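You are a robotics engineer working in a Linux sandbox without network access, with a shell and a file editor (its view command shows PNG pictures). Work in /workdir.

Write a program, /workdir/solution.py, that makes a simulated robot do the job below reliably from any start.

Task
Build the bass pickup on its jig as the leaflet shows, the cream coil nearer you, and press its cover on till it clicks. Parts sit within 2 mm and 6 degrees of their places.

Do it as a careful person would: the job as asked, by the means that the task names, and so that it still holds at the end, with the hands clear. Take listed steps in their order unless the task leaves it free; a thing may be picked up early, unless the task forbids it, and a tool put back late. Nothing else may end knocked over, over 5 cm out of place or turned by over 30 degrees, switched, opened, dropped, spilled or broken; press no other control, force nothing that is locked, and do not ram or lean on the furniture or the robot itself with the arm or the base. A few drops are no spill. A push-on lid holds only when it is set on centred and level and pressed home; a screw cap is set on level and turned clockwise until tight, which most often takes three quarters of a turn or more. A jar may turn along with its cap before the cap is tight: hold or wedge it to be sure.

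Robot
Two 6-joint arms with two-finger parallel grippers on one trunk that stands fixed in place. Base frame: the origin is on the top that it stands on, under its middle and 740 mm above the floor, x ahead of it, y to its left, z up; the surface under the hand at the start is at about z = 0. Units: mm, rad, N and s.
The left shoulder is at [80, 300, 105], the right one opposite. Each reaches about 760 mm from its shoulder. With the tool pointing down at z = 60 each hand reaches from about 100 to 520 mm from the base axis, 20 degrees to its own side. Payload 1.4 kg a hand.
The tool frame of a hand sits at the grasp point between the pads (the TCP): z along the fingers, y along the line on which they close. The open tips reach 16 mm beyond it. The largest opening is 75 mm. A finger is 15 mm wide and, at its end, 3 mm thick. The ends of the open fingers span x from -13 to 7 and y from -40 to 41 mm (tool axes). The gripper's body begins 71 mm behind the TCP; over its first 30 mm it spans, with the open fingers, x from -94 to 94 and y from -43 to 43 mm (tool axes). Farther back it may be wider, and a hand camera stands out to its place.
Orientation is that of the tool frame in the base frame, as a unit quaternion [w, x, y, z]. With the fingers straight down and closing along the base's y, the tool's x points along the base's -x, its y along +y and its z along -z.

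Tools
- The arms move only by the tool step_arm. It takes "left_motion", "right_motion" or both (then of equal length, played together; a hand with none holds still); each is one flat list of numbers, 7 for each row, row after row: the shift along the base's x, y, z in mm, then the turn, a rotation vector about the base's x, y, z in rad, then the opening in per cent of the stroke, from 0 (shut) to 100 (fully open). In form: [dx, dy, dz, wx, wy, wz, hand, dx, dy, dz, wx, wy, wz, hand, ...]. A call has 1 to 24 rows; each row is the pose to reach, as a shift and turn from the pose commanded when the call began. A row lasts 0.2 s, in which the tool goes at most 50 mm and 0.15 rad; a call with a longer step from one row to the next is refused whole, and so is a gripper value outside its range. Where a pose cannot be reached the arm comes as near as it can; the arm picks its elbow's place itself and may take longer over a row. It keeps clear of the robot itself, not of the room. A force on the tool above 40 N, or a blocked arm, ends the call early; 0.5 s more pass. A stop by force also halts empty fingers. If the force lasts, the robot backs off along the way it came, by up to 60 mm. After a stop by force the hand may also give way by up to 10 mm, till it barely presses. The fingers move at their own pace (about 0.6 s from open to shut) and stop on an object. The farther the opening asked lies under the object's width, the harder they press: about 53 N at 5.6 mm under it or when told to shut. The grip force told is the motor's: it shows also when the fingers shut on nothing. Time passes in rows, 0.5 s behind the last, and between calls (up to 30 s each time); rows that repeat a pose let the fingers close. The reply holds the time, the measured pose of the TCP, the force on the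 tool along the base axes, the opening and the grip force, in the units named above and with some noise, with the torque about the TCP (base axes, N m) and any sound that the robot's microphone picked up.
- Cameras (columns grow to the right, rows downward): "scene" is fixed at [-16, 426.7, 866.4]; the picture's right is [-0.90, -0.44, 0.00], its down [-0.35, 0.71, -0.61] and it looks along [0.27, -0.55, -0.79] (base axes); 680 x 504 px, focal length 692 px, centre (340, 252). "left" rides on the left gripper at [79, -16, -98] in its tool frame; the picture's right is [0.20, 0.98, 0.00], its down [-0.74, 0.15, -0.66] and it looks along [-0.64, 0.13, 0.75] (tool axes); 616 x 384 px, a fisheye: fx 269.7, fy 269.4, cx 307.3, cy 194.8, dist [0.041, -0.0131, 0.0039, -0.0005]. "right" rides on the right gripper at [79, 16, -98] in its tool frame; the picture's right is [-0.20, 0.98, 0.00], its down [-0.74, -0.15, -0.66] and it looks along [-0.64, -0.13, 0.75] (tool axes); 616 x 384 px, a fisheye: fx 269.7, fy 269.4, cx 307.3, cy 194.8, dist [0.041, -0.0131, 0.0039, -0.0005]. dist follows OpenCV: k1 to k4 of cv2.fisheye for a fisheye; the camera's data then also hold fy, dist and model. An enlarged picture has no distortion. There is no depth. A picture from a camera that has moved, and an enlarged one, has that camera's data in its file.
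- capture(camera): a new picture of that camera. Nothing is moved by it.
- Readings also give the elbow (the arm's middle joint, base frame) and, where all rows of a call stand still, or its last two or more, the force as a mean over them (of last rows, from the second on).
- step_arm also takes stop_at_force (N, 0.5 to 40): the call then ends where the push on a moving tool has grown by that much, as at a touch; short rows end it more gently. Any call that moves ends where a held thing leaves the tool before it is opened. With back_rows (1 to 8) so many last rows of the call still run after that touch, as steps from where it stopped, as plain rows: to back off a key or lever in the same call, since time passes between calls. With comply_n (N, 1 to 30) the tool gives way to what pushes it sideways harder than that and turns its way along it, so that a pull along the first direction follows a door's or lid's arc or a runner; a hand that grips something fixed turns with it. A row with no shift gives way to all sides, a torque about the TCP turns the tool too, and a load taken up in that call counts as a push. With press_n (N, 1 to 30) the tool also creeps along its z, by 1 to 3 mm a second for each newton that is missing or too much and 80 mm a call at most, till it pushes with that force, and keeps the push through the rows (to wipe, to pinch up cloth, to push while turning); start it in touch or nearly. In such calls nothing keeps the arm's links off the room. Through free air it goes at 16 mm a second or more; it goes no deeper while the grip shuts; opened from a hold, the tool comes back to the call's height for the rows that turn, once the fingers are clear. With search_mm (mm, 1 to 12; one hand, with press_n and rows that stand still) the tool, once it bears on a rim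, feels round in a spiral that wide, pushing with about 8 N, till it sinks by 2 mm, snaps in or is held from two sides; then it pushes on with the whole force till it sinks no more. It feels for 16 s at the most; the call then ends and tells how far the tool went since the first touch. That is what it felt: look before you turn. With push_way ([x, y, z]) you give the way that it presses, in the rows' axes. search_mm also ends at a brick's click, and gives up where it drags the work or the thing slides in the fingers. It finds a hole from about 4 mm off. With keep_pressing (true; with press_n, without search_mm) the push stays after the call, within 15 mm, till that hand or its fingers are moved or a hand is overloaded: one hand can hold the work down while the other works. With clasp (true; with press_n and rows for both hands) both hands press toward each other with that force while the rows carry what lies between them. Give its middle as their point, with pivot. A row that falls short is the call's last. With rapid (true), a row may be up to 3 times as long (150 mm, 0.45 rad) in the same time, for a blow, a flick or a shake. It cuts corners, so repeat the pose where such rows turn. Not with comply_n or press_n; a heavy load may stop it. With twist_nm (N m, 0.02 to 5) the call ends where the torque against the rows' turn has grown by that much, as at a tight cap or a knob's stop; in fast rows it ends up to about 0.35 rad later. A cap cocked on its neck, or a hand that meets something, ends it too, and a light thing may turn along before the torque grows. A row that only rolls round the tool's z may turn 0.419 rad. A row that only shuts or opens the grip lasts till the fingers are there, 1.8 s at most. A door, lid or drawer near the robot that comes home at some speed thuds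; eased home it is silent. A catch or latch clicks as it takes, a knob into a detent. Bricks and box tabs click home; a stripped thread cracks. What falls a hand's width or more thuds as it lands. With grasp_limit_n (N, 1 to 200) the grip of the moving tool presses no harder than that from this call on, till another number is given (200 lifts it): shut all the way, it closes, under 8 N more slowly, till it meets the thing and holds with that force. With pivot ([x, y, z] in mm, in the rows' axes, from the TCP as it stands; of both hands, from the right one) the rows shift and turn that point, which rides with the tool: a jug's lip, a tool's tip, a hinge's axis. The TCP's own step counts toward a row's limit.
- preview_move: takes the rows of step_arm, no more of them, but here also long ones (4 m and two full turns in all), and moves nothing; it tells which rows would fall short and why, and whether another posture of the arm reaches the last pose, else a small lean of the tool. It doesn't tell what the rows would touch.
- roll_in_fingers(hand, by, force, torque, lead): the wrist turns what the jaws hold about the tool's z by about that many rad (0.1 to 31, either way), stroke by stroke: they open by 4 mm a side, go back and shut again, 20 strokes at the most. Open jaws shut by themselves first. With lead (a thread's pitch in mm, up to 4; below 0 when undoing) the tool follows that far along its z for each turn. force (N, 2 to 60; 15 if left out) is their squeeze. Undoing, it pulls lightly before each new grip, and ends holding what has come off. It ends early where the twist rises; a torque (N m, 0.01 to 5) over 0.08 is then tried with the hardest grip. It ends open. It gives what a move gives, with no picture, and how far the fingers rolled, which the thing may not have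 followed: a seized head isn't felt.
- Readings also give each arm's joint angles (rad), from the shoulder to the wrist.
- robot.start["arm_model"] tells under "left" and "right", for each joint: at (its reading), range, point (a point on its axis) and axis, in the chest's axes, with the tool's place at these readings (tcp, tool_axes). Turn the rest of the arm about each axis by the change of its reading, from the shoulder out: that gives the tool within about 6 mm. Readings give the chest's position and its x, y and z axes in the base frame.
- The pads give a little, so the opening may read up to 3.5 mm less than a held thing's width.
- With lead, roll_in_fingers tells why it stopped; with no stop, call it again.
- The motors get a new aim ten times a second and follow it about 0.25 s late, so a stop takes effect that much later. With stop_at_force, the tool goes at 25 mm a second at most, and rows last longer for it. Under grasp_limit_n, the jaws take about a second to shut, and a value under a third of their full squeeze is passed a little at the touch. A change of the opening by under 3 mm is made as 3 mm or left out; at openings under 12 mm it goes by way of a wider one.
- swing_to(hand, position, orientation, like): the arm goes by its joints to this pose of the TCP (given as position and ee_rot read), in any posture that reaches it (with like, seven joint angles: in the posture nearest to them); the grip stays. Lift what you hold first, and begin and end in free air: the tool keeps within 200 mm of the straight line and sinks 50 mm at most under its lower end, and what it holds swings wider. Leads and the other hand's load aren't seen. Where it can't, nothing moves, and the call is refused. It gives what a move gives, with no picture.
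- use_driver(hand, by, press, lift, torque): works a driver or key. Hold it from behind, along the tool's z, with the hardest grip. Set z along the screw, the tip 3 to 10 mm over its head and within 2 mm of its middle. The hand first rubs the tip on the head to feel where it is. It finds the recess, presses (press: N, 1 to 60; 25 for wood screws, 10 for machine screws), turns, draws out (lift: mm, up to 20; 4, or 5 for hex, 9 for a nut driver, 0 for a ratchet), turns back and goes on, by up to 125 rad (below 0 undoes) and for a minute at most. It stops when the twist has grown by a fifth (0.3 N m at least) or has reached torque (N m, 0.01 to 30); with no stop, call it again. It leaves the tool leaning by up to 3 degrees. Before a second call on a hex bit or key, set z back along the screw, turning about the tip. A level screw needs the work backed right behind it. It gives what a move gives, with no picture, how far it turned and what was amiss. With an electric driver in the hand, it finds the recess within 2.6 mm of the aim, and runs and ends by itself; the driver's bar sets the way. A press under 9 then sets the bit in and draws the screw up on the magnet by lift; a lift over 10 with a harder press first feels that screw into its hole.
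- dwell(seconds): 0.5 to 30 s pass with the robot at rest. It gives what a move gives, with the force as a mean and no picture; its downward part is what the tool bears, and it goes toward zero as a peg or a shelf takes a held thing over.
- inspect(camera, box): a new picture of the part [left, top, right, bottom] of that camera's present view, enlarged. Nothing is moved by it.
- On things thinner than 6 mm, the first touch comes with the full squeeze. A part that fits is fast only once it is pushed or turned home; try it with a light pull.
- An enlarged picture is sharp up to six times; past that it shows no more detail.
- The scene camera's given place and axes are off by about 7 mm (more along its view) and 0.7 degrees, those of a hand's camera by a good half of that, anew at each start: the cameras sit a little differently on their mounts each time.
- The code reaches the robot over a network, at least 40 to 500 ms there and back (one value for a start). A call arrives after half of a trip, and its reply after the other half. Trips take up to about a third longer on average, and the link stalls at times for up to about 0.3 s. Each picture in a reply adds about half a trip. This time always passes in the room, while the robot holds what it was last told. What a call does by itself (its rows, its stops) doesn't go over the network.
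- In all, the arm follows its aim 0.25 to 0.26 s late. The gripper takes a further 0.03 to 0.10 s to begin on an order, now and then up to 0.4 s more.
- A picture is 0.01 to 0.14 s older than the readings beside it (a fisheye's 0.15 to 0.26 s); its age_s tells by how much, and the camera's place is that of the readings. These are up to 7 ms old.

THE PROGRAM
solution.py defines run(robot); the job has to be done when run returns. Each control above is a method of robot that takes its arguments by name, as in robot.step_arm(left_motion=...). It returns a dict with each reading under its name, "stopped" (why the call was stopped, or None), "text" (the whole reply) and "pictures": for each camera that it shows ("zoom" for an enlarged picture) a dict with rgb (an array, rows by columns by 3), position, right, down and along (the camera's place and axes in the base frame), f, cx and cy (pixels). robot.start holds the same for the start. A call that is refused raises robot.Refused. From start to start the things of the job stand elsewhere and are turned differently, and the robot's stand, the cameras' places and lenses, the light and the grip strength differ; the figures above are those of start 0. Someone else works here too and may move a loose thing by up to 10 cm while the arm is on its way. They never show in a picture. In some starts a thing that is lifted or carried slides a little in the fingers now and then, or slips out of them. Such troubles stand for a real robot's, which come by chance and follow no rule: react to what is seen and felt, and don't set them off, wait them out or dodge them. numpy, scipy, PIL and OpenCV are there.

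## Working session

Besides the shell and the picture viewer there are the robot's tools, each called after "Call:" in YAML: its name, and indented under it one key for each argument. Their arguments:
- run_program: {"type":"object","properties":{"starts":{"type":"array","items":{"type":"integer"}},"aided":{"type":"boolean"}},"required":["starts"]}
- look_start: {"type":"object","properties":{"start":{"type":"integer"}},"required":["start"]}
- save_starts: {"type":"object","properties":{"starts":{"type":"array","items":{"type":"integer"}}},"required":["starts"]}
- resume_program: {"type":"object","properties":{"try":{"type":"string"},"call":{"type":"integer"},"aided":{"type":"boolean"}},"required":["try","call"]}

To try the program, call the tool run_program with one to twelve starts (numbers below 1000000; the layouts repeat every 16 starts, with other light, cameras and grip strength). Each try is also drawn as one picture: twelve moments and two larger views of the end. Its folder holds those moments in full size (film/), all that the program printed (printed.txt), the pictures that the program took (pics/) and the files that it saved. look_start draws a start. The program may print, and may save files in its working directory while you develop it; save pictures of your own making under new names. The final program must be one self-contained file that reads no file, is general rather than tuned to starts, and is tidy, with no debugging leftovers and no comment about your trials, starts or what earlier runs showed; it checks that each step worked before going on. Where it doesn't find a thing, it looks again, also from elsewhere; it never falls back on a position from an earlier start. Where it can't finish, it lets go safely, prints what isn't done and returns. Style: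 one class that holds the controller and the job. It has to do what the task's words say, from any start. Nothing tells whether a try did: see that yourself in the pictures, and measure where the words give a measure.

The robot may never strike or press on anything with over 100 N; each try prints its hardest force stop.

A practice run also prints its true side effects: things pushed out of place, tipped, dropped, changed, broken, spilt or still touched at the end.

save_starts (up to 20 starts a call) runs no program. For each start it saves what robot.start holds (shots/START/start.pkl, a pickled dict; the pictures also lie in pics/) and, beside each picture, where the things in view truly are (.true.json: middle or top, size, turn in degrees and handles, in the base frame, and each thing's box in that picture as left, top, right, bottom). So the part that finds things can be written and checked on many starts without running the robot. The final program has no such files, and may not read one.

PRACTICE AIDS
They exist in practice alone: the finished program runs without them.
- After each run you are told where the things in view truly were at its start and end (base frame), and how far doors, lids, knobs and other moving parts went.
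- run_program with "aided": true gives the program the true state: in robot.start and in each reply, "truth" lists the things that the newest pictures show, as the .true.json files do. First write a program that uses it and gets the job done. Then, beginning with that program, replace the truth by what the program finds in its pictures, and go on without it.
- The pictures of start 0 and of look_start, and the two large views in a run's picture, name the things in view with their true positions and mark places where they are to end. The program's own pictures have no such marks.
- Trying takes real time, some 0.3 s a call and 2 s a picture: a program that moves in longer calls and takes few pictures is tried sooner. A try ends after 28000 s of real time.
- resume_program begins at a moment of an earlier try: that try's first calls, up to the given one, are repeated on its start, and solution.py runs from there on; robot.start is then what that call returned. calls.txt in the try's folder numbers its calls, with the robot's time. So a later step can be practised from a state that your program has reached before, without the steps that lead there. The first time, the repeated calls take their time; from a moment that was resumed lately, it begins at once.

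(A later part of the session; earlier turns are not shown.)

```bash
cd /workdir; cat dev/src/d_arm.py dev/src/e_see.py
```

```text
# ---------------------------------------------------------------------------- the robot

DOWN = np.diag([-1.0, 1, -1, 1])
TIP = shift(z=16)
JOINTS = [0, 1, 3, 4, 5, 6]
WIDE, CLOSE, FINGERS = [130, 0, 486, 300], [170, 45, 446, 300], [180, 80, 436, 330]
TILTS = (0, 10, 18, 25, 32, 39, 45, -10, -20, -28)
CRUISE = 56
GIVE = 0.055
ON_ITS_SIDE = 4.55

# A fading shake of the joints that frees them from their friction and play.
SHAKE = np.outer([1, -0.8, 0.6, -0.45, 0.3, -0.2, 0.1, 0], [6, -6, 6, -10, 10, 12]) / 1000

# Radius and bearing from the shoulder, yaw and outward tilt of the tool, and its height.
SURVEY = ((290, -20, -75, 10, 170), (410, 0, 0, 10, 135), (425, 22, -45, 12, 125), (440, 42, -75, 10, 135),
          (370, 40, -75, 10, 170), (370, 62, -75, 0, 120), (400, 60, 75, 10, 150), (210, 30, 0, 0, 150),
          (170, 50, 45, 0, 135), (170, 85, -75, 10, 150), (150, 120, -75, 10, 150), (210, -10, 0, 0, 150))


def lying_grasp(tilt, along=16):
    """A grasp of a lying pole with the fingers' end on the ground, `tilt` degrees off the pole's axis."""
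    return inv(shift(5.6 * np.cos(np.radians(tilt)) - 4.4, 0, along) @ turn(0, tilt) @ DOWN)


def end_grasp(tilt, beside):
    """A grasp of a lying pole by its ends, with the fingers `beside` its axis."""
    ground = shift(-4.4, 0, 12) @ turn(0, 90) @ turn(90)
    return inv(ground @ shift(beside, 0, 5.6 * np.sin(np.radians(tilt))) @ turn(0, -tilt) @ DOWN)


class PickupBuilder:
    """Moves the right arm, keeps a map of the bench and builds the pickup."""

    class Setback(Exception):
        """A step went wrong in a way that may allow another attempt."""

    class Blocked(Setback):
        """The fingers did not get at a part."""

    def __init__(self, robot):
        self.robot = robot
        self.troubles = (self.Setback, robot.Refused, ValueError)
        self.reading = robot.start
        model = robot.start["arm_model"]["right"]
        chest = np.array(robot.start["chest position"])
        self.zero, self.limits = np.array(model["at"])[JOINTS], np.array(model["range"])[JOINTS]
        self.pivots = np.array(model["point"])[JOINTS] + chest
        self.axes = np.array([axis / norm(axis) for axis in np.array(model["axis"])[JOINTS]])
        self.rest = frame(squared(model["tool_axes"]), model["tcp"] + chest) @ TIP
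        self.shoulder = shift(*self.pivots[0, :2])
        self.errors = np.zeros(6)
        self.opening = 75.0
        self.held = None
        self.jig = None
        self.views = []
        self.wood = None
        self.first = None
        self.lost = []
        self.tried = []
        self.clicked = False
        self.borders = []
        self.body = [new_thing("trunk", np.eye(4)), new_thing("shoulder", self.shoulder)]
        self.things = [new_thing("bench", shift(z=-50))] + self.body
        self.take_in(robot.start)
        self.mount = inv(self.hand) @ make_view(robot.start["pictures"]["right"]).camera

    # ------------------------------------------------------------------ kinematics

    def chain(self, q):
        """The hand's pose, and the points and directions of the joints' axes."""
        M, pivots, axes = np.eye(4), [], []
        for pivot, axis, angle in zip(self.pivots, self.axes, q - self.zero):
            pivots.append(apply(M, pivot))
            axes.append(M[:3, :3] @ axis)
            R = expm(axis * angle)
            M = M @ frame(R, pivot - R @ pivot)
        return M @ self.rest, np.array(pivots), np.array(axes)

    def pose_at(self, q):
        return self.chain(q)[0]

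    def solve(self, pose, q=None):
        """The joints that bring the hand to a pose, or nearest to it."""
        if q is None:
            out = pose[:2, 3] - self.shoulder[:2, 3]
            bearing = np.arctan2(out[1], out[0])
            yaw = (np.arctan2(-pose[0, 1], pose[1, 1]) - bearing + np.pi) % (2 * np.pi) - np.pi
            q = self.zero + np.r_[bearing * self.axes[0, 2], 0, 0, 0, 0, yaw * self.axes[5, 2]]
        for _ in range(25):
            M, pivots, axes = self.chain(q)
            miss = np.r_[pose[:3, 3] - M[:3, 3], 200 * logm(pose[:3, :3] @ M[:3, :3].T)]
            if np.abs(miss).max() < 0.002:
                break
            J = np.vstack([np.cross(axes, M[:3, 3] - pivots).T, 200 * axes.T])
            step = np.linalg.solve(J.T @ J + np.eye(6), J.T @ miss)
            q = q + step * min(1, 0.4 / np.abs(step).max())
        return q

    def within_reach(self, pose, margin=0.05):
        q = self.solve(pose)
        M, pivots, _ = self.chain(q)
        slack = norm(np.diff(pivots[1:4], axis=0), axis=1).sum() - norm(pivots[3] - pivots[1])
        room = np.ptp(self.limits, axis=1) / 2 - np.abs(q - self.errors - self.limits.mean(1))
        return norm(offset(M, pose)) < 0.01 and slack > 160 * margin and room.min() > margin and room[5] > 0.12

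    def raised(self, hand, height):
        """A pose this much above another, drawn back toward the shoulder where the arm is too short."""
        inward = self.shoulder[:2, 3] - hand[:2, 3]
        poses = (shift(*slope * height * inward / norm(inward)) @ lifted(hand, height) for slope in (0, 0.3, 0.6, 1))
        return next((pose for pose in poses if self.within_reach(pose, 0.02)), None)

    # ---------------------------------------------------------------------- motion

    def take_in(self, reply):
        """Works out from a reply where the joints and the hand are."""
        self.reading = reply
        w, *xyz = reply["right_ee_rot"]
        read = frame(Rotation.from_quat([*xyz, w]).as_matrix(), reply["right_position"]) @ TIP
        self.q = self.solve(read, np.array(reply["right_joint angles"])[JOINTS])
        self.hand = self.pose_at(self.q + self.errors)
        self.gap = reply["right_opening"]
        if self.held:
            self.held.pose = self.hand @ self.held.grasp

    def rows(self, start, poses):
        """Poses of the hand as the rows of a call that begins at `start`; their turn may go on past a half turn."""
        start, *poses = [pose @ inv(TIP) for pose in [start] + poses]
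        rows, spin = [], np.zeros(3)
        for pose in poses:
            least = logm(pose[:3, :3] @ start[:3, :3].T)
            spin = min((least, least * (1 - 2 * np.pi / max(norm(least), 1))), key=lambda other: norm(other - spin))
            rows += [*pose[:3, 3] - start[:3, 3], *spin, self.opening / 0.75]
        return np.array(rows).tolist()

    def play(self, poses, **options):
        """Runs through poses as the arm reads them; tells whether nothing stopped it."""
        poses = [self.pose_at(self.q)] + poses
        for k in range(0, len(poses) - 1, 24):
            self.take_in(self.robot.step_arm(right_motion=self.rows(poses[k], poses[k + 1:k + 25]), **options))
            self.clicked |= any(sound in self.reading["text"] for sound in ("snap", "click"))
            self.odd(options)  #D
            self.check_grip()
            if self.reading["stopped"] or "out of reach" in self.reading["text"]:
                return False
        return True

    def check_grip(self):
        part = self.held
        if part and (self.gap < span(part, part.grasp) - 4.2 or "left the tool" in self.reading["text"]):
            self.held = None
            self.lose(part)
            for other in self.parts(part.kind):
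                other.rating = 0
            raise self.Setback(f"the {part.kind} slipped out of the fingers")

    def off_stops(self, q):
        """These readings with the wrist eased off its stops, from which the arm refuses to move on."""
        eased = np.r_[q[:3], np.clip(q, *(self.limits + [0.012, -0.012]).T)[3:]]
        if np.any(eased != q):
            M, pivots, axes = self.chain(eased)
            J = np.cross(axes[:3], M[:3, 3] - pivots[:3]).T
            eased[:3] += np.linalg.solve(J.T @ J + 100 * np.eye(3), J.T @ (self.pose_at(q)[:3, 3] - M[:3, 3]))
        return eased

    def as_read(self, pose):
        return self.off_stops(self.solve(pose) - self.errors)

    def glide(self, pose, pace=25, shake=False, **options):
        """Moves the hand along a straight line, `pace` mm to a row."""
        q = self.as_read(pose)
        start = self.pose_at(self.off_stops(self.q))
        way = offset(start, self.pose_at(q))
        count = int(max(norm(way[:3]) / pace, norm(way[3:]) / 0.1)) + 1
        poses = [nudge(start, way * k / count) for k in range(1, count + 1)]
        if shake:
            poses += [self.pose_at(self.off_stops(q + row)) for row in SHAKE]
        return self.play(poses + poses[-1:], **options)

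    def bear_down(self, force, moves=(np.eye(4),) * 8):
        """Pushes down while the hand runs through these moves in its own frame."""
        start = self.hand
        self.play([self.pose_at(self.as_read(start @ move)) for move in moves], press_n=force, push_way=[0, 0, -1])

    def touch_down(self, force=3):
        """Lets the hand sink till it bears on something; gives the level at which it just touches."""
        for _ in range(5):
            before = self.hand[2, 3]
            self.bear_down(force)
            if abs(self.hand[2, 3] - before) < 0.3:
                break
        self.note("  touch", _, self.hand[2, 3], self.reading["right_wrist_force"])  #D
        return self.hand[2, 3] + GIVE * self.reading["right_wrist_force"][2]

    def swing(self, *stations):
        """Moves through joint readings, all joints together."""
        poses = []
        for a, b in zip((self.q,) + stations, stations):
            fine = [self.pose_at(q) for q in np.linspace(a, b, 13)]
            ways = [offset(A, B) for A, B in zip(fine, fine[1:])]
            count = int(12 * max(max(norm(way[:3]) / 38, norm(way[3:]) / 0.13) for way in ways)) + 1
            poses += [self.pose_at(self.off_stops(q)) for q in np.linspace(a, b, count + 1)[1:]]
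        return self.play(poses + poses[-1:])

    def rise(self):
        """Lifts the hand, and what it holds, above everything on the bench."""
        missing = CRUISE - apply(self.hand, self.cloud())[:, 2].min()
        if missing > 4:
            heights = [h for h in np.linspace(missing, 0, 6)[:-1] if self.within_reach(lifted(self.hand, h), 0.015)]
            height = max(heights, default=missing / 5)
            self.glide(lifted(self.hand, height), 14)
            rest = self.raised(self.hand, missing - height) if missing - height > 4 else None
            if rest is not None:
                self.glide(rest, 14)

    def sweep(self, stations):
        """Joint readings along a way from the present ones, and the hand's points at each."""
        path = np.vstack([np.linspace(a, b, 8)[1:] for a, b in zip((self.q,) + stations, stations)])
        cloud = self.cloud()[::3]
        return path, np.array([apply(self.pose_at(q + self.errors), cloud) for q in path])

    def tucked(self, q):
        """These readings with the hand drawn in to the shoulder, where it passes the trunk at any bearing."""
        return np.r_[q[0], self.solve(self.shoulder @ shift(135, 0, 90) @ DOWN)[1:5], q[5]]

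    def ways(self, pose):
        """Ways for the joints to a pose: those that keep clearest of things, and one past the shoulder."""
        goal, groups, ways = self.as_read(pose), np.array([0, 1, 1, 1, 1, 2]), []
        higher = [self.raised(end, 70) for end in (self.hand, pose)]
        ends = [(self.q, goal, 0)]
        if all(end is not None for end in higher):
            ends.append((*map(self.as_read, higher), 8))
        for (a, b, detour), first in product(ends, list(product((False, True), repeat=3))[:-1]):
            stations = (self.q, a, np.where(np.array(first)[groups], b, a), b, goal)
            stations = tuple(q for before, q in zip(stations, stations[1:]) if norm(q - before) > 0) or (goal,)
            points = self.sweep(stations)[1]
            lack = np.maximum(15 - np.minimum(self.clearance(points, self.held), self.headroom(points)).min(1), 0)
            ways.append((lack.max() + lack.mean() + detour + 4 * any(first), stations))
        ways = [stations for _, stations in sorted(ways, key=lambda way: way[0])]
        return ways[:2] + [(self.tucked(self.q), self.tucked(goal), goal)]

    def near_body(self, path):
        points = np.array([apply(self.pose_at(q + self.errors), hand_cloud(75)) for q in path])
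        return min(distances(thing, points).min() for thing in self.body) < 35

    def permits(self, stations):
        """Whether the robot would go this way; it is asked where the hand comes near its body."""
        path = self.sweep(stations)[0]
        if not self.near_body(path):
            return True
        rows = self.rows(self.pose_at(self.q), [self.pose_at(q) for q in path[::-1][::len(path) // 24 + 1][::-1]])
        verdict = self.robot.preview_move(right_motion=rows)["text"]
        self.note("preview", verdict[:170])  #D
        return "short" not in verdict

    def route(self, pose, onward=()):
        """A way to a pose that the robot permits, and from there on through further readings; or None."""
        return next((way for way in self.ways(pose) if self.permits(way + onward)), None)

    def travel(self, pose):
        """Goes to a pose in free air."""
        self.rise()
        for _ in range(2):
            way = self.route(pose)
            if way is None:
                self.swing(self.tucked(self.q))
            elif self.swing(*way) or norm(self.hand[:3, 3] - pose[:3, 3]) < 20:
                return
        raise self.Setback("the hand did not get where it was sent")

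    def set_opening(self, width, **options):
        self.opening = float(np.clip(width, 0, 75))
        self.play([self.pose_at(self.off_stops(self.q))] * 2, **options)

    def park_left_arm(self):
        way = np.r_[np.subtract([280, 430, 150], self.reading["left_position"]), 0, 0, 0.5]
        rows = [np.r_[way * k / 6, 100] for k in range(1, 7)]
        self.take_in(self.robot.step_arm(left_motion=np.concatenate(rows).tolist()))

    # --------------------------------------------------------------------- the map

    def cloud(self):
        """Points of the hand and of what it holds."""
        points = hand_cloud(self.gap)
        if self.held:
            x, y, z = KINDS[self.held.kind].blocks[0][3:6]
            points = np.vstack([np.repeat(apply(self.held.grasp, corners(x, y, 0, 2 * z)), 3, axis=0), points])
        return points

    def clearance(self, points, but=None):
        """How far each point lies from the nearest thing other than `but`."""
        return np.min([distances(thing, points) for thing in self.things if thing is not but], axis=0)

    def inland(self, points, ahead=0, beside=0):
        """How far points lie inside the bench's borders, with some room added beyond each."""
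        rooms = [distance - points @ normal + (ahead if normal[0] > 0.7 else beside)
                 for normal, distance in self.borders]
        return np.min(rooms + [np.full(points.shape[:-1], 1000)], axis=0)

    def headroom(self, points):
        """How far points lie from what may stand beyond the borders: a leaning leaflet ahead, bottles at the side."""
        z = points[..., 2]
        return self.inland(points, 0.6 * z, 33 + 3 * np.maximum(z - 95, 0))

    def parts(self, kind, built=False):
        return [thing for thing in self.things if plain(thing.kind) == plain(kind) and thing.built == built]

    def forget(self, part):
        self.things = [thing for thing in self.things if thing is not part]

    def lose(self, part):
        """Strikes a part off the map and remembers where it was thought to be."""
        self.forget(part)
        self.lost.append(new_thing(part.kind, part.pose))

    # ---------------------------------------------------------------------- seeing

    def look(self, box=WIDE):
        view = make_view(self.robot.inspect(camera="right", box=box)["pictures"]["zoom"])
        view.q, view.gap = self.q, self.gap
        self.set_camera(view)
        self.seen(view)  #D
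        return view

    def set_camera(self, view):
        """Gives a view its camera's pose, and masks the hand out of it."""
        hand = self.pose_at(view.q + self.errors)
        view.camera, view.mask = hand @ self.mount, np.zeros_like(view.mask)
        view.mask = masked(view, [apply(hand, body) for body in hand_bodies(view.gap)])

    def open_edges(self, view, part):
        """The edges of a part that no other thing hides in a view."""
        eye = view.camera[:3, 3]
        edges = pole_edges(apply(inv(part.pose), eye)) if part.kind == "pole" else KINDS[part.kind].edges
        for thing in self.things:
            if thing is not part and norm(thing.pose[:2, 3] - part.pose[:2, 3]) < 220 and thing.kind != "bench":
                edges = edges[~hidden_by(thing, eye, apply(part.pose, edges[:, :3]))]
        return edges

    def fit(self, view, part, sigma, reach=4, moved=np.eye(4)):
        fit = fit_edges(view, part.pose @ moved, self.open_edges(view, part), sigma, reach=reach)
        self.fitted(view, part, fit)  #D
        return fit

    def locate(self, part, views, sigma, reach, least=0.5):
        """Refines a part's pose from the views that show `least` of it; tells how well each agrees."""
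        fits = []
        for view in views:
            if in_sight(view.mask, pixels(view, apply(part.pose, KINDS[part.kind].edges[:, :3]))).mean() > least:
                fits.append(self.fit(view, part, sigma, reach))
        information, pull = np.diag(0.1 / sigma ** 2), np.zeros(6)
        for fit in fits:
            trust = (fit.share / max(other.share + 1e-6 for other in fits)) ** 4
            W = trust * weight_of(4 * fit.information, spread(0.3, 0.3, 0.2, 0.2))
            information, pull = information + W.T @ W, pull + W.T @ W @ offset(part.pose, fit.pose)
        part.pose = nudge(part.pose, np.linalg.solve(information, pull))
        return [fit.share for fit in fits if fit.count > 20]

    def survey(self, aside=0):
        """Takes pictures of the whole bench, from places that lie `aside` degrees off the usual ones."""
        self.rise()
        self.set_opening(0)
        self.views = []
        for radius, bearing, yaw, tilt, z in SURVEY:
            place = self.shoulder @ turn(bearing - aside) @ shift(radius - aside, 0, z)
            self.travel(place @ turn(0, -tilt) @ turn(yaw) @ DOWN)
            self.views.append(self.look())

    def find_jig(self):
        edges, options = KINDS["jig"].edges, []
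        for view in self.views:
            for score, pose in match_outline(view, edges, JIG, 1, (0.95, 1.02)):
                fit = fit_edges(view, pose, edges, spread(10, 10, 4, 5), reach=9)
                if fit.share > 0.8 and fit.count > 90:
                    options.append((score * fit.share * fit.count, fit.pose))
        if not options:
            raise self.Setback("the jig was not found")
        pose = max(options, key=lambda option: option[0])[1]
        self.jig = new_thing("jig", shift(*pose[:2, 3]) @ turn(heading(pose) % 180 - 180))

    def see_fingers(self):
        """Where the camera sees the fingers: their pose in its frame and a weight, for each opening."""
        mount, sights = self.mount, []
        for width in (75, 15, 0):
            self.set_opening(width)
            view = self.look(FINGERS)
            view.camera, view.mask = mount, np.zeros_like(view.mask)
            edges = finger_edges(self.gap if width else -2.22)
            pose = np.eye(4)
            if not sights:
                pose = slide_onto(view, pose, edges, view.mask, 60, np.arange(0.88, 1.13, 0.02))
            fit = fit_edges(view, pose, edges, spread(4, 4, 0.4, 0.4), reach=3 if sights else 6)
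            self.note("fingers", fit.share)  #D
            mount = inv(fit.pose) @ mount
            sights.append((inv(mount), weight_of(4 * fit.information, spread(0.03, 0.03, 0.05, 0.05))))
        return sights

    def calibrate(self):
        """Finds the joints' errors, the camera's place on the hand and the jig's pose together."""
        views, edges = list(self.views), KINDS["jig"].edges
        jig, mount = self.jig.pose, self.mount
        for out, z, yaw, pitch, roll in ((25, 80, -45, 0, 0), (25, 65, 0, 0, 0), (10, 65, 45, -15, 0),
                                         (15, 65, 90, 0, 0), (15, 65, 130, 0, -10), (-45, 62, 20, 0, 0)):
            pose = shift(*jig[:2, 3], z) @ turn(yaw) @ shift(out) @ turn(0, pitch, roll) @ DOWN
            if self.within_reach(pose):
                self.travel(pose)
                views.append(self.look())
        fingers = self.see_fingers()

        def model(x):
            return np.r_[0, x[:5]], nudge(mount, x[5:11]), nudge(jig, [*x[11:13], 0, 0, 0, x[13]])

        def misfit(x):
            errors, camera, pose = model(x)
            return np.concatenate([W @ offset(self.pose_at(q + errors) @ camera @ seen, pose) for q, seen, W in sights]
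                                  + [W @ offset(camera @ seen, np.eye(4)) for seen, W in fingers]
                                  + [x[:5] / np.radians([0.4, 1, 1.3, 1.3, 3]), x[5:8] / 5, x[8:11] / 0.006])

        x = np.zeros(14)
        for rough in (True, False):
            sights = []
            for view in views:
                pose = self.jig.pose
                if len(visible_edges(view, pose, edges, view.mask)[0]) > 100:
                    pose = slide_onto(view, pose, edges, view.mask, 44, (0.95, 1, 1.05)) if rough else pose
                    fit = fit_edges(view, pose, edges, spread(10, 10, 4, 5), reach=9 if rough else 3)
                    if fit.share > 0.8:
                        sights.append((view.q, inv(view.camera) @ fit.pose,
                                       weight_of(fit.information, spread(0.6, 0.4, 0.15, 0.15))))
            if len(sights) < 4:
                raise self.Setback("the jig showed in too few pictures to calibrate the arm")
            x = least_squares(misfit, x, x_scale="jac", loss="soft_l1").x
            self.errors, self.mount, self.jig.pose = model(x)
            for view in views:
                self.set_camera(view)
        self.note("cal", len(sights), np.degrees(x[:5]), x[5:8], self.jig.pose[:2, 3], np.std(misfit(x)))  #D
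        self.wood = np.nanmedian([colour_at(view, apply(self.jig.pose, KINDS["jig"].face)) for view in views], axis=0)
        self.jig.built = True
        self.things.append(self.jig)
        self.take_in(self.reading)

    def sight_build(self, view):
        """The move that takes the jig and the parts built on it to where a view shows them."""
        hand = shift(*(view.camera @ inv(self.mount))[:3, 3])
        group = [thing for thing in self.things if thing.built and thing.kind != "pole"]
        edges = np.vstack([carried(inv(hand) @ thing.pose, self.open_edges(view, thing)) for thing in group])
        fit = fit_around(view, hand, edges, spread(2, 0.8, 0.3, 0.4), 6)
        self.fitted(view, None, fit, edges)  #D
        if fit.share < 0.45:
            raise self.Setback("the jig does not show where it was")
        return fit.pose @ inv(hand)

    def sight_held(self, view):
        """Measures anew how the held part lies in the fingers, allowing that it has slid or tipped."""
        part, kind = self.held, KINDS[self.held.kind]
        steady = np.r_[0.4, 0.15, 0.2, np.radians([0.6, 0.3, 0.3])]
        options = [(0, self.fit(view, part, steady, 3))]
        if options[0][1].share < 0.92:
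            options += [(0.025 * abs(x), self.fit(view, part, steady * [3, 1, 1, 1, 1, 1], 3, shift(x)))
                        for x in (-3.2, -1.6, 1.6, 3.2)]
        chance = np.clip(7 / (options[0][1].count + 1), 0.06, 0.2)
        if max(fit.share for _, fit in options) < 1 - 0.85 * chance:
            slides = product(np.arange(-4, min(kind.top - kind.grip, 13), 2), (0, -6, 6))
            moves = [shift(z=kind.grip - z) @ turn(0, pitch) @ shift(z=-kind.grip) for z, pitch in slides]
            options += [(chance, self.fit(view, part, steady * [3, 1, 6, 1, 6, 1], 4, move)) for move in moves]
        fit = max(options, key=lambda option: option[1].share - option[0])[1]
        self.note("held", fit.share, offset(part.pose, fit.pose) * [1, 1, 1, 57, 57, 57], [max([f.share for h, f in o], default=0) for o in (options[:1], [o for o in options[1:] if o[0] != chance], [o for o in options if o[0] == chance])])  #D
        if fit.share < 0.4:
            raise self.Setback(f"the {part.kind} does not show in the fingers")
        part.pose, part.grasp = fit.pose, inv(self.hand) @ fit.pose
```

```bash
cd /workdir; cat dev/src/f_find.py dev/src/g_job.py
```

```text
    # --------------------------------------------------------------------- finding

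    def balanced(self, rgb):
        """Colours without the camera's cast, which the jig's maple tells."""
        return rgb * np.float32([1, 0.77, 0.53] / self.wood)

    def has_tint(self, kind, rgb):
        red, green, blue = np.moveaxis(rgb / self.wood + 1e-3, -1, 0)
        tint = np.stack([(red + green + blue) / 3, green / red, blue / green, red * blue / green ** 2], -1)
        return ((tint > KINDS[kind].tint[0]) & (tint < KINDS[kind].tint[1])).all(-1)

    def air_under(self, kind, pose):
        return self.clearance(apply(pose, KINDS[kind].face * [1, 1, 0]))

    def resting(self, kind, pose, eye):
        """The level pose on the same line of sight at which a part lies on what is beneath it."""
        height = KINDS[kind].top
        ray = apply(pose, (0, 0, height)) - eye
        poses = [shift(*eye + ray * (z + height - eye[2]) / ray[2]) @ turn(heading(pose)) @ shift(z=-height)
                 for z in range(45, -1, -1)]
        return next((pose for pose in poses if np.median(self.air_under(kind, pose)) < 0.5), poses[-1])

    def search(self, kind, views, scales):
        """The places where the views show a loose part of this kind, the likeliest first."""
        model, hits, found = KINDS[kind], [], []
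        thorough = len(scales) > 3
        tilts, sigma = [(0, 0)], spread(4, 6, 2, 3)
        if thorough and plain(kind) in BARS:
            tilts, sigma = [(0, 0), (10, 0), (-10, 0)], sigma * [1, 1, 1, 0.5, 3, 1]
        elif thorough or kind == "plate":
            tilts, sigma = [(0, 0), (10, 0), (-10, 0), (0, 12), (0, -12)], sigma * [1, 1, 1, 3, 3, 1]

        def likely(rgb):
            tinted = np.float32(self.has_tint(kind, cv2.GaussianBlur(rgb, (0, 0), 0.8)))
            return np.minimum(cv2.GaussianBlur(tinted, (0, 0), model.width / 4) / 0.4, 1)

        for view in views:
            peaks = [(score, pose) for score, pose in match_outline(view, model.edges, model.level, 20, scales, likely)
                     if score > 0.2 and self.has_tint(kind, colour_at(view, apply(pose, model.face)))
                     and self.inland(pose[:3, 3]) > -model.width / 2]
            for score, pose in peaks[:2 + 2 * model.count]:
                fits = [max((fit_edges(view, pose @ turn(0, *tilt), model.edges, sigma) for tilt in tilts),
                            key=lambda fit: fit.share)]
                if thorough:
                    flat = self.resting(kind, pose, view.camera[:3, 3])
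                    fits.append(fit_edges(view, flat, model.edges, spread(4, 1.5, 1, 3)))
                hits += [(np.sqrt(score) * fit.share ** 3, fit.pose) for fit in fits]
        for rating, pose in sorted(hits, key=lambda hit: -hit[0])[:24 if thorough else 12]:
            part = new_thing(kind, pose)
            if rating > 0.1 and not any(same_place(pose, other.pose) for other in found):
                shares = self.locate(part, views, sigma / 2, 4)
                part.rating = rating * np.mean(shares + [0.6])
                middle = apply(part.pose, (0, 0, model.top / 2))
                if -3 < middle[2] < 60 and self.clearance(middle + [0, 0, 4]) > -1:
                    found.append(part)
        return distinct(part for part in found if not any(same_part(part, old) for old in self.parts(kind, built=True)))

    def grid(self, step):
        """Points of the bench's top within the arm's reach."""
        xs, ys = np.arange(-200, 520, step), np.arange(-190, 500, step)
        return apply(self.shoulder, np.stack(np.meshgrid(xs, ys, [0]), -1)[:, :, 0])

    def find_mat(self):
        grid = self.grid(2) + [0, 0, 8]
        green = overhead(self.views, grid, lambda rgb: np.float32(rgb[..., 1] > rgb[..., ::2].max(2) + 1))[0]
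        x, y = np.meshgrid(np.arange(-210, 211, 2), np.arange(-210, 211, 2))
        options = []
        for yaw in range(0, 360, 2):
            along, across = apply(turn(-yaw), np.stack([x, y, 0 * x], -1)).transpose(2, 0, 1)[:2]
            inside = np.maximum(np.abs(along) - 190, np.abs(across) - 62)
            rack = (np.abs(along - 128) < 62) & (np.abs(across - 15) < 39)
            score = cv2.filter2D(green, -1, np.float32((inside < 12) * np.where((inside < 0) & ~rack, 1, -1)),
                                 borderType=cv2.BORDER_CONSTANT)
            options.append((score.max(), yaw, grid.reshape(-1, 3)[score.argmax(), :2]))
        score, yaw, place = max(options, key=lambda option: option[0])
        self.note("mat", score, yaw, place)  #D
        if score > 3000:
            mat = new_thing("mat", shift(*place) @ turn(yaw))
            self.locate(mat, self.views, spread(3, 0.5, 0.1, 1), 6, 0.3)
            mat.pose = shift(*mat.pose[:2, 3]) @ turn(heading(mat.pose))
            self.things.append(mat)

    def find_poles(self, views, grid):
        """Grey discs and stripes on the bench or the mat, as poles with their ratings."""
        level = np.median([np.median(self.balanced(view.rgb).mean(2)[view.mask == 0]) for view in views])

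        def steel(rgb):
            rgb = self.balanced(rgb)
            return np.sqrt(np.clip((1.5 * rgb.min(2) - 0.5 * rgb.max(2)) / level, 0, 2.2))

        floor = np.zeros(grid.shape[:2])
        for mat, z in product(self.parts("mat"), (8, 15)):
            floor[distances(mat, grid + [0, 0, z - 3]) < -2 * (z > 8)] = z
        yaws = range(0, 180, 15)
        standing, lying = (overhead(views, grid + (floor + z)[..., None] * [0, 0, 1], steel) for z in (24, 7))
        ratings = np.array([stands_out(standing[0], 0, 0) * standing[1]]
                           + [stands_out(lying[0], np.radians(yaw), 7.5) * lying[1] for yaw in yaws])
        best, poles = ratings.max(0), []
        while best.max() > 0.1:
            row, column = np.unravel_index(best.argmax(), best.shape)
            choice, pose = ratings[:, row, column].argmax(), shift(*grid[row, column, :2], floor[row, column])
            if choice:
                pose = pose @ shift(z=4.75) @ turn(yaws[choice - 1], 90) @ shift(z=-12)
            poles.append(new_thing("pole", pose))
            poles[-1].rating = best.max()
            cv2.circle(best, (int(column), int(row)), 20 if choice else 11, 0, -1)
        return [pole for pole in poles if self.on_open_ground(pole_middle(pole.pose))]

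    def on_open_ground(self, point):
        others = [thing for thing in self.things if thing.kind not in ("bench", "mat", "pole")]
        return all(distances(thing, point[:2].tolist() + [thing.pose[2, 3] + 1]) > 3 for thing in others)

    def find_borders(self, grid):
        """Finds the straight lines at which the bench's wood ends, ahead and on the right."""
        def saturation(rgb):
            rgb = self.balanced(rgb)
            return 1 - rgb.min(2) / (rgb.max(2) + 1e-4)

        colour, seen = overhead(self.views, grid, saturation)
        wood = np.clip(colour / 0.25, 0, 1)
        for mat in self.parts("mat"):
            wood[distances(mat, grid + [0, 0, 1]) < 6] = 1
        wood[seen < 0.5] = np.nan
        self.borders = []
        for outward, axis, step in ((0, 1, 3), (-90, 0, -3)):
            drop = np.nan_to_num(np.roll(wood, step, axis) - np.roll(wood, -step, axis))[4:-4, 4:-4].ravel()
            normals = [turn(yaw)[:3, 0] for yaw in np.arange(outward - 12, outward + 12)]
            beyond = np.maximum((grid[4:-4, 4:-4].reshape(-1, 3) - self.jig.pose[:3, 3]) @ np.transpose(normals), 0)
            lengths = np.array([np.bincount(cells, drop, 900)[100:900] for cells in beyond.T.astype(int)])
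            lengths = cv2.GaussianBlur(lengths, (7, 1), 0)
            if lengths.max() > 70:
                first = np.argmax(lengths.max(0) > 0.7 * lengths.max())
                k, distance = np.unravel_index(lengths[:, :first + 6].argmax(), (len(normals), first + 6))
                self.borders.append((normals[k], normals[k] @ self.jig.pose[:3, 3] + distance + 100))
                self.note("border", normals[k], self.borders[-1][1], lengths.max())  #D

    def doubts(self, part):
        """Counts the reasons to take a find for a look-alike: its colour, that it was there all along, past failures."""
        face = apply(part.pose, KINDS[part.kind].face)
        now, before = (np.ma.median(np.ma.masked_invalid([colour_at(view, face) for view in views]), axis=0).filled(1)
                       for views in (self.views, self.first.views))
        scenery = norm(np.log(now / before)) < 0.28 and not any(same_part(part, old) for old in self.first.things)
        off_colour = part.kind != "pole" and not self.has_tint(part.kind, now)
        self.note("  doubts", part.kind, part.pose[:3, 3], part.rating, norm(np.log(now / before)), scenery, off_colour) if part.rating > 0.3 else 0  #D
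        afloat = part.kind != "pole" and self.air_under(part.kind, part.pose).min() > 6
        return sum([scenery, off_colour, afloat] + [same_part(part, old) for old in self.lost])

    def find_loose(self, kind, thorough):
        """The loose parts of a kind, the likeliest first; one that was lost may lie on its side or on other things."""
        lost = any(plain(part.kind) == kind for part in self.lost)
        if kind == "pole":
            found = [pole for pole in self.find_poles(self.views, self.grid(1))
                     if self.inland(pole_middle(pole.pose)) > (7 if lies(pole.pose) else -7)]
        else:
            scales = (0.96, 1, 1.05, 1.1, 1.16) if thorough or lost else (0.98, 1.04) if kind == "plate" else (1,)
            found = self.search(kind, self.views, scales)
            if lost and kind + TIPPED in KINDS:
                found += self.search(kind + TIPPED, self.views, scales)
        for part in found if lost else ():
            part.rating *= 0.6 ** self.doubts(part)
        return distinct(found)

    def find_parts(self, thorough=False):
        """Makes the map of the loose things anew from the survey's views."""
        self.things = [thing for thing in self.things if thing.built or thing.kind in ("bench", "trunk", "shoulder")]
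        self.find_mat()
        self.find_borders(self.grid(1))
        for kind in ("plate", "cover", "black coil", "cream coil", "magnet", "spacer", "pole"):
            wanted = KINDS[kind].count - len(self.parts(kind, built=True))
            if wanted:
                found = self.find_loose(kind, thorough)
                self.note("found", kind, *["%s%d,%d,%d:%.2f" % ("T" * (p.kind != kind), *apply(p.pose, KINDS[p.kind].blocks[0][:3]), p.rating) for p in found[:wanted + 2]])  #D
                self.things += found[:wanted + 3 * (kind == "pole")]
        self.first = self.first or Record(views=self.views, things=[new_thing(t.kind, t.pose) for t in self.things
                                                                    if t.rating > 0.3])

    def on_jig(self, part):
        return distances(self.jig, np.r_[part.pose[:2, 3], JIG / 2]) < 0

    def choose(self, kind):
        """The loose part of this kind to take next; the bench is searched again unless one is surely known."""
        for least, thorough in ((0.35, False), (0.25, True), (0, None)):
            parts = [part for part in self.parts(kind) if part.rating > least and part.misses < 3]
            if parts:
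                return min(parts, key=lambda part: (part.misses, part.rating < 0.35, not self.on_jig(part),
                                                    lies(part.pose), -part.rating))
            if thorough is not None:
                self.survey(12 * thorough)
                self.find_parts(thorough)
        raise self.Setback(f"no {kind} was found")

    def track_pole(self, view, pole, rough):
        """Fits a loose pole from many starts, as its chamfers and reflections offer false edges."""
        poses, fits = [pole.pose], []
        if rough and pole.pose[2, 3] < 25:
            middle = pole_middle(pole.pose)
            grid = np.stack(np.meshgrid(np.arange(-45, 46), np.arange(-45, 46), [0]), -1)[:, :, 0] + middle * [1, 1, 0]
            near = [other for other in self.find_poles([view], grid) if norm(pole_middle(other.pose) - middle) < 14]
            poses += [min(self.alike("pole", other.pose), key=lambda pose: norm(offset(pose, pole.pose)[3:]))
                      for other in near[:1]]
        for pole.pose in poses:
            if lies(pole.pose):
                sigma = np.r_[0.3, 3, 3, np.radians([10, 0.1, 0.1])]
            else:
                sigma = spread(3, 0.3 if rough else 1.5, 0.1, 0.1)
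            edges = self.open_edges(view, pole)
            for move in product(np.linspace(-3.2, 3.2, 5), np.linspace(-3.9, 3.9, 7)):
                start = shift(*view.camera[:3, :2] @ move) @ pole.pose
                fits.append((fit_edges(view, start, edges, sigma, reach=3, mean=pole.pose), 0.025 * norm(move)))
        pole.pose = poses[0]
        return max(fits, key=lambda fit: fit[0].share - fit[1])[0]

    def track_part(self, view, part, rough, felt=False):
        """Fits a loose part, which may have been moved; one picture hardly tells a lean, so level is preferred."""
        sigma = spread(4, 3, 3, 4) if rough else spread(1.5, 0.1, 3, 1.5) if felt else spread(2, 2, 1.5, 2)
        edges = self.open_edges(view, part)
        fit = fit_around(view, part.pose, edges, sigma, 9 if rough else 4)
        if fit.share < 0.85 and rough:
            self.forget(part)
            for other in self.search(part.kind, [view], (0.96, 1, 1.05))[:2]:
                found = self.fit(view, other, sigma)
                if found.share > fit.share + 0.08:
                    fit, edges = found, self.open_edges(view, other)
            self.things.append(part)
        level = shift(*fit.pose[:3, 3]) @ turn(heading(fit.pose))
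        level = fit_edges(view, level, edges, sigma * [1, 1, 1, 0.15, 0.15, 1])
        return level if lean(part.pose) < 4 and level.share > fit.share - 0.08 else fit

    def track(self, part, view, rough):
        """Corrects a loose part's pose from a new picture; tells whether it lay about where it was expected."""
        fit = (self.track_pole if part.kind == "pole" else self.track_part)(view, part, rough)
        self.fitted(view, part, fit)  #D
        self.note("track", fit.share, lean(fit.pose), fit.pose[2, 3])  #D
        if part.kind == "pole" and not rough and (fit.share < 0.6 or fit.count < 20):
            return True
        if fit.share < (0.6 if part.kind == "pole" else 0.7):
            self.lose(part)
            raise self.Setback(f"the {part.kind} is not where it was seen")
        moved, part.pose = offset(part.pose, fit.pose), fit.pose
        return norm(moved[:3]) < 8 and norm(moved[3:]) < (0.3 if part.kind == "pole" else 0.09)

    # -------------------------------------------------------------------- planning

    def awkwardness(self, hand, gap, part):
        """A cost for a hand that is near other things."""
        cloud = hand_cloud(gap)
        points = apply(shift(z=1.5) @ hand, cloud)
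        near = [thing for thing in self.things if thing is not part
                and (thing.kind in ("bench", "mat") or norm(thing.pose[:2, 3] - hand[:2, 3]) < 240)]
        room = np.array([distances(thing, points) for thing in near] + [self.headroom(points)])
        room = (room + 0.07 * cloud[:, 2]).min(1)
        return (np.exp((1 - np.maximum(room, -2)) / 1.5) + 10 * np.maximum(-room, 0)).sum() + crowding(hand, gap)

    def grasps(self, part):
        """The ways to take a part: its pose in the hand, and a cost."""
        kind = KINDS[part.kind]
        if part.kind != "pole":
            for tilt, (along, cost) in product(TILTS, kind.holds):
                dip = 5.6 * abs(np.sin(np.radians(tilt)))
                yield inv(shift(along, 0, kind.grip + dip) @ turn(0, -tilt) @ DOWN), cost
        elif lies(part.pose):
            for tilt in (48, 55, 62, 70):
                yield lying_grasp(tilt), 0
        else:
            for tilt, roll in [*product(TILTS, [0]), *product((0, -15, -30), (-18, 18, -28, 28))]:
                yield inv(shift(z=kind.grip) @ turn(0, -tilt, roll) @ DOWN), abs(roll) / 2
            for tilt in (-20, -28, -32, -36, -43):  # with the fingers' front edge
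                yield inv(shift(z=kind.grip) @ turn(0, -tilt) @ DOWN @ shift(-2.5)), 6

    def alike(self, kind, pose):
        """The poses in which a part looks the same."""
        if kind == "pole" and lies(pose):
            level = shift(*pole_middle(pose)) @ turn(np.degrees(np.arctan2(pose[1, 2], pose[0, 2])))
            return [level @ turn(yaw, 90) @ turn(spin) @ shift(z=-12) for yaw in (0, 180) for spin in (0, 180)]
        return [pose @ turn(yaw) for yaw in range(0, 360, 15 if kind == "pole" else 180)]

    def best_reachable(self, options, rise):
        """The cheapest of (cost, hand pose, ...) that the arm reaches, and from above."""
        for option in sorted(options, key=lambda option: option[0]):
            hand = option[1]
            if self.within_reach(hand) and self.within_reach(shift(z=rise) @ hand, 0.02):
                return option
        return None

    def hover(self, hand):
        """The pose in free air from which the hand goes down to this one, if the arm reaches both."""
        if self.within_reach(hand, 0.035) and self.within_reach(shift(z=12) @ hand, 0.015):
            return self.raised(hand, max(CRUISE - hand[2, 3], 20))
        return None

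    def plan_release(self, part, grasp, seat):
        """A cost, the hand's pose with the part seated, that pose of the part, and the height to let go at."""
        kind, options = KINDS[part.kind], []
        gap = max(kind.width + 6, 12.5)
        fingers = np.vstack([hand_cloud(gap), hand_cloud(kind.width - 1)])
        for pose in self.alike(part.kind, seat):
            hand = pose @ inv(grasp)
            if self.within_reach(hand):
                lifts = np.arange(0, kind.drop + 0.01, kind.drop / 12)
                points = apply(hand, fingers) + lifts[:, None, None] * [0, 0, 1]
                free = self.clearance(points, part).min(1) > -0.05
                lift = lifts[free.argmax()] if free.any() else kind.drop
                cost = self.awkwardness(shift(z=lift) @ hand, gap, part) + steepness(hand) + lift / 3
                options.append((cost, hand, pose, lift))
        return self.best_reachable(options, kind.lead + 12)

    def ranked_picks(self, part, seat, grasps=None):
        """Yields the ways to take a part, and to bring it to its seat if one is given, the cheapest first."""
        picks, ready, releases = [], [], {}
        for grasp, cost in grasps or self.grasps(part):
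            for pose, spare in product(self.alike(part.kind, part.pose), (16, 8, 5)):
                hand = pose @ inv(grasp)
                repeats = sum(same_place(hand, old) for old in self.tried)
                picks.append(Record(cost=cost + steepness(hand) + 4 * repeats + 16 / spare - 1,
                                    hand=hand, gap=min(span(part, grasp) + spare, 75), grasp=grasp))
        for pick in sorted(picks, key=lambda pick: pick.cost):
            while ready and ready[0].cost <= pick.cost:
                yield ready.pop(0)
            pick.over = self.hover(pick.hand) if lean(pick.hand) > 120 else None
            if pick.over is not None:
                if id(pick.grasp) not in releases:
                    releases[id(pick.grasp)] = (0,) if seat is None else self.plan_release(part, pick.grasp, seat)
                if releases[id(pick.grasp)]:
                    pick.lift = releases[id(pick.grasp)][-1]  #D
                    pick.cost += self.awkwardness(pick.hand, pick.gap, part) + releases[id(pick.grasp)][0]
                    ready = sorted(ready + [pick], key=lambda other: other.cost)
        yield from ready

    def plan_pick(self, part, seat, grasps):
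        """The best way to take a part that the robot permits; its check goes by the fingers' present opening."""
        refused = []
        for pick in self.ranked_picks(part, seat, grasps):
            if pick.cost > 250 or len(refused) > 40:
                break
            if any(same_place(pick.hand, old.hand, 2) and pick.gap >= old.gap for old in refused):
                continue
            last = self.as_read(shift(z=-2) @ pick.hand)
            if self.near_body([last]):
                self.set_opening(pick.gap)
            if self.route(pick.over, (last,)):
                self.note("plan", pick.cost, 180 - lean(pick.hand), heading(pick.hand @ DOWN), pick.gap, pick.lift, len(refused), crowding(pick.hand, pick.gap))  #D
                part.pose = pick.hand @ pick.grasp
                return pick
            refused.append(pick)
        raise self.Blocked(f"no grasp of the {part.kind} is within reach")

    def free_spot(self, part, attitude, grasps):
        """A pose in this attitude on the open bench, at which these grasps of a part are easy."""
        places = self.grid(20).reshape(-1, 3)
        places = places[(places[:, 0] > 90) & (self.inland(places) > 45)]
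        others = [thing for thing in self.things if thing is not part and thing.kind != "bench"]
        room = np.min([distances(thing, places + [0, 0, 3]) for thing in others] + [self.inland(places) - 10]
                      + [distances(thing, places) - 70 for thing in self.body], axis=0)
        costs = np.maximum(60 - room, 0) / 5 + np.abs(norm(places - self.shoulder[:3, 3], axis=1) - 250) / 40
        options = []
        for k, yaw in product(np.argsort(costs)[:16], range(0, 360, 30)):
            pose = shift(*places[k]) @ turn(yaw) @ attitude
            hands = [(pose @ inv(grasp), min(span(part, grasp) + 16, 75)) for grasp in grasps]
            if all(self.hover(hand) is not None and not self.near_body([self.as_read(hand)]) for hand, _ in hands):
                options.append((costs[k] + sum(self.awkwardness(hand, gap, part) for hand, gap in hands), pose))
        if not options:
            raise self.Setback(f"there is no free place to set the {part.kind} down")
        return min(options, key=lambda option: option[0])[1]
```

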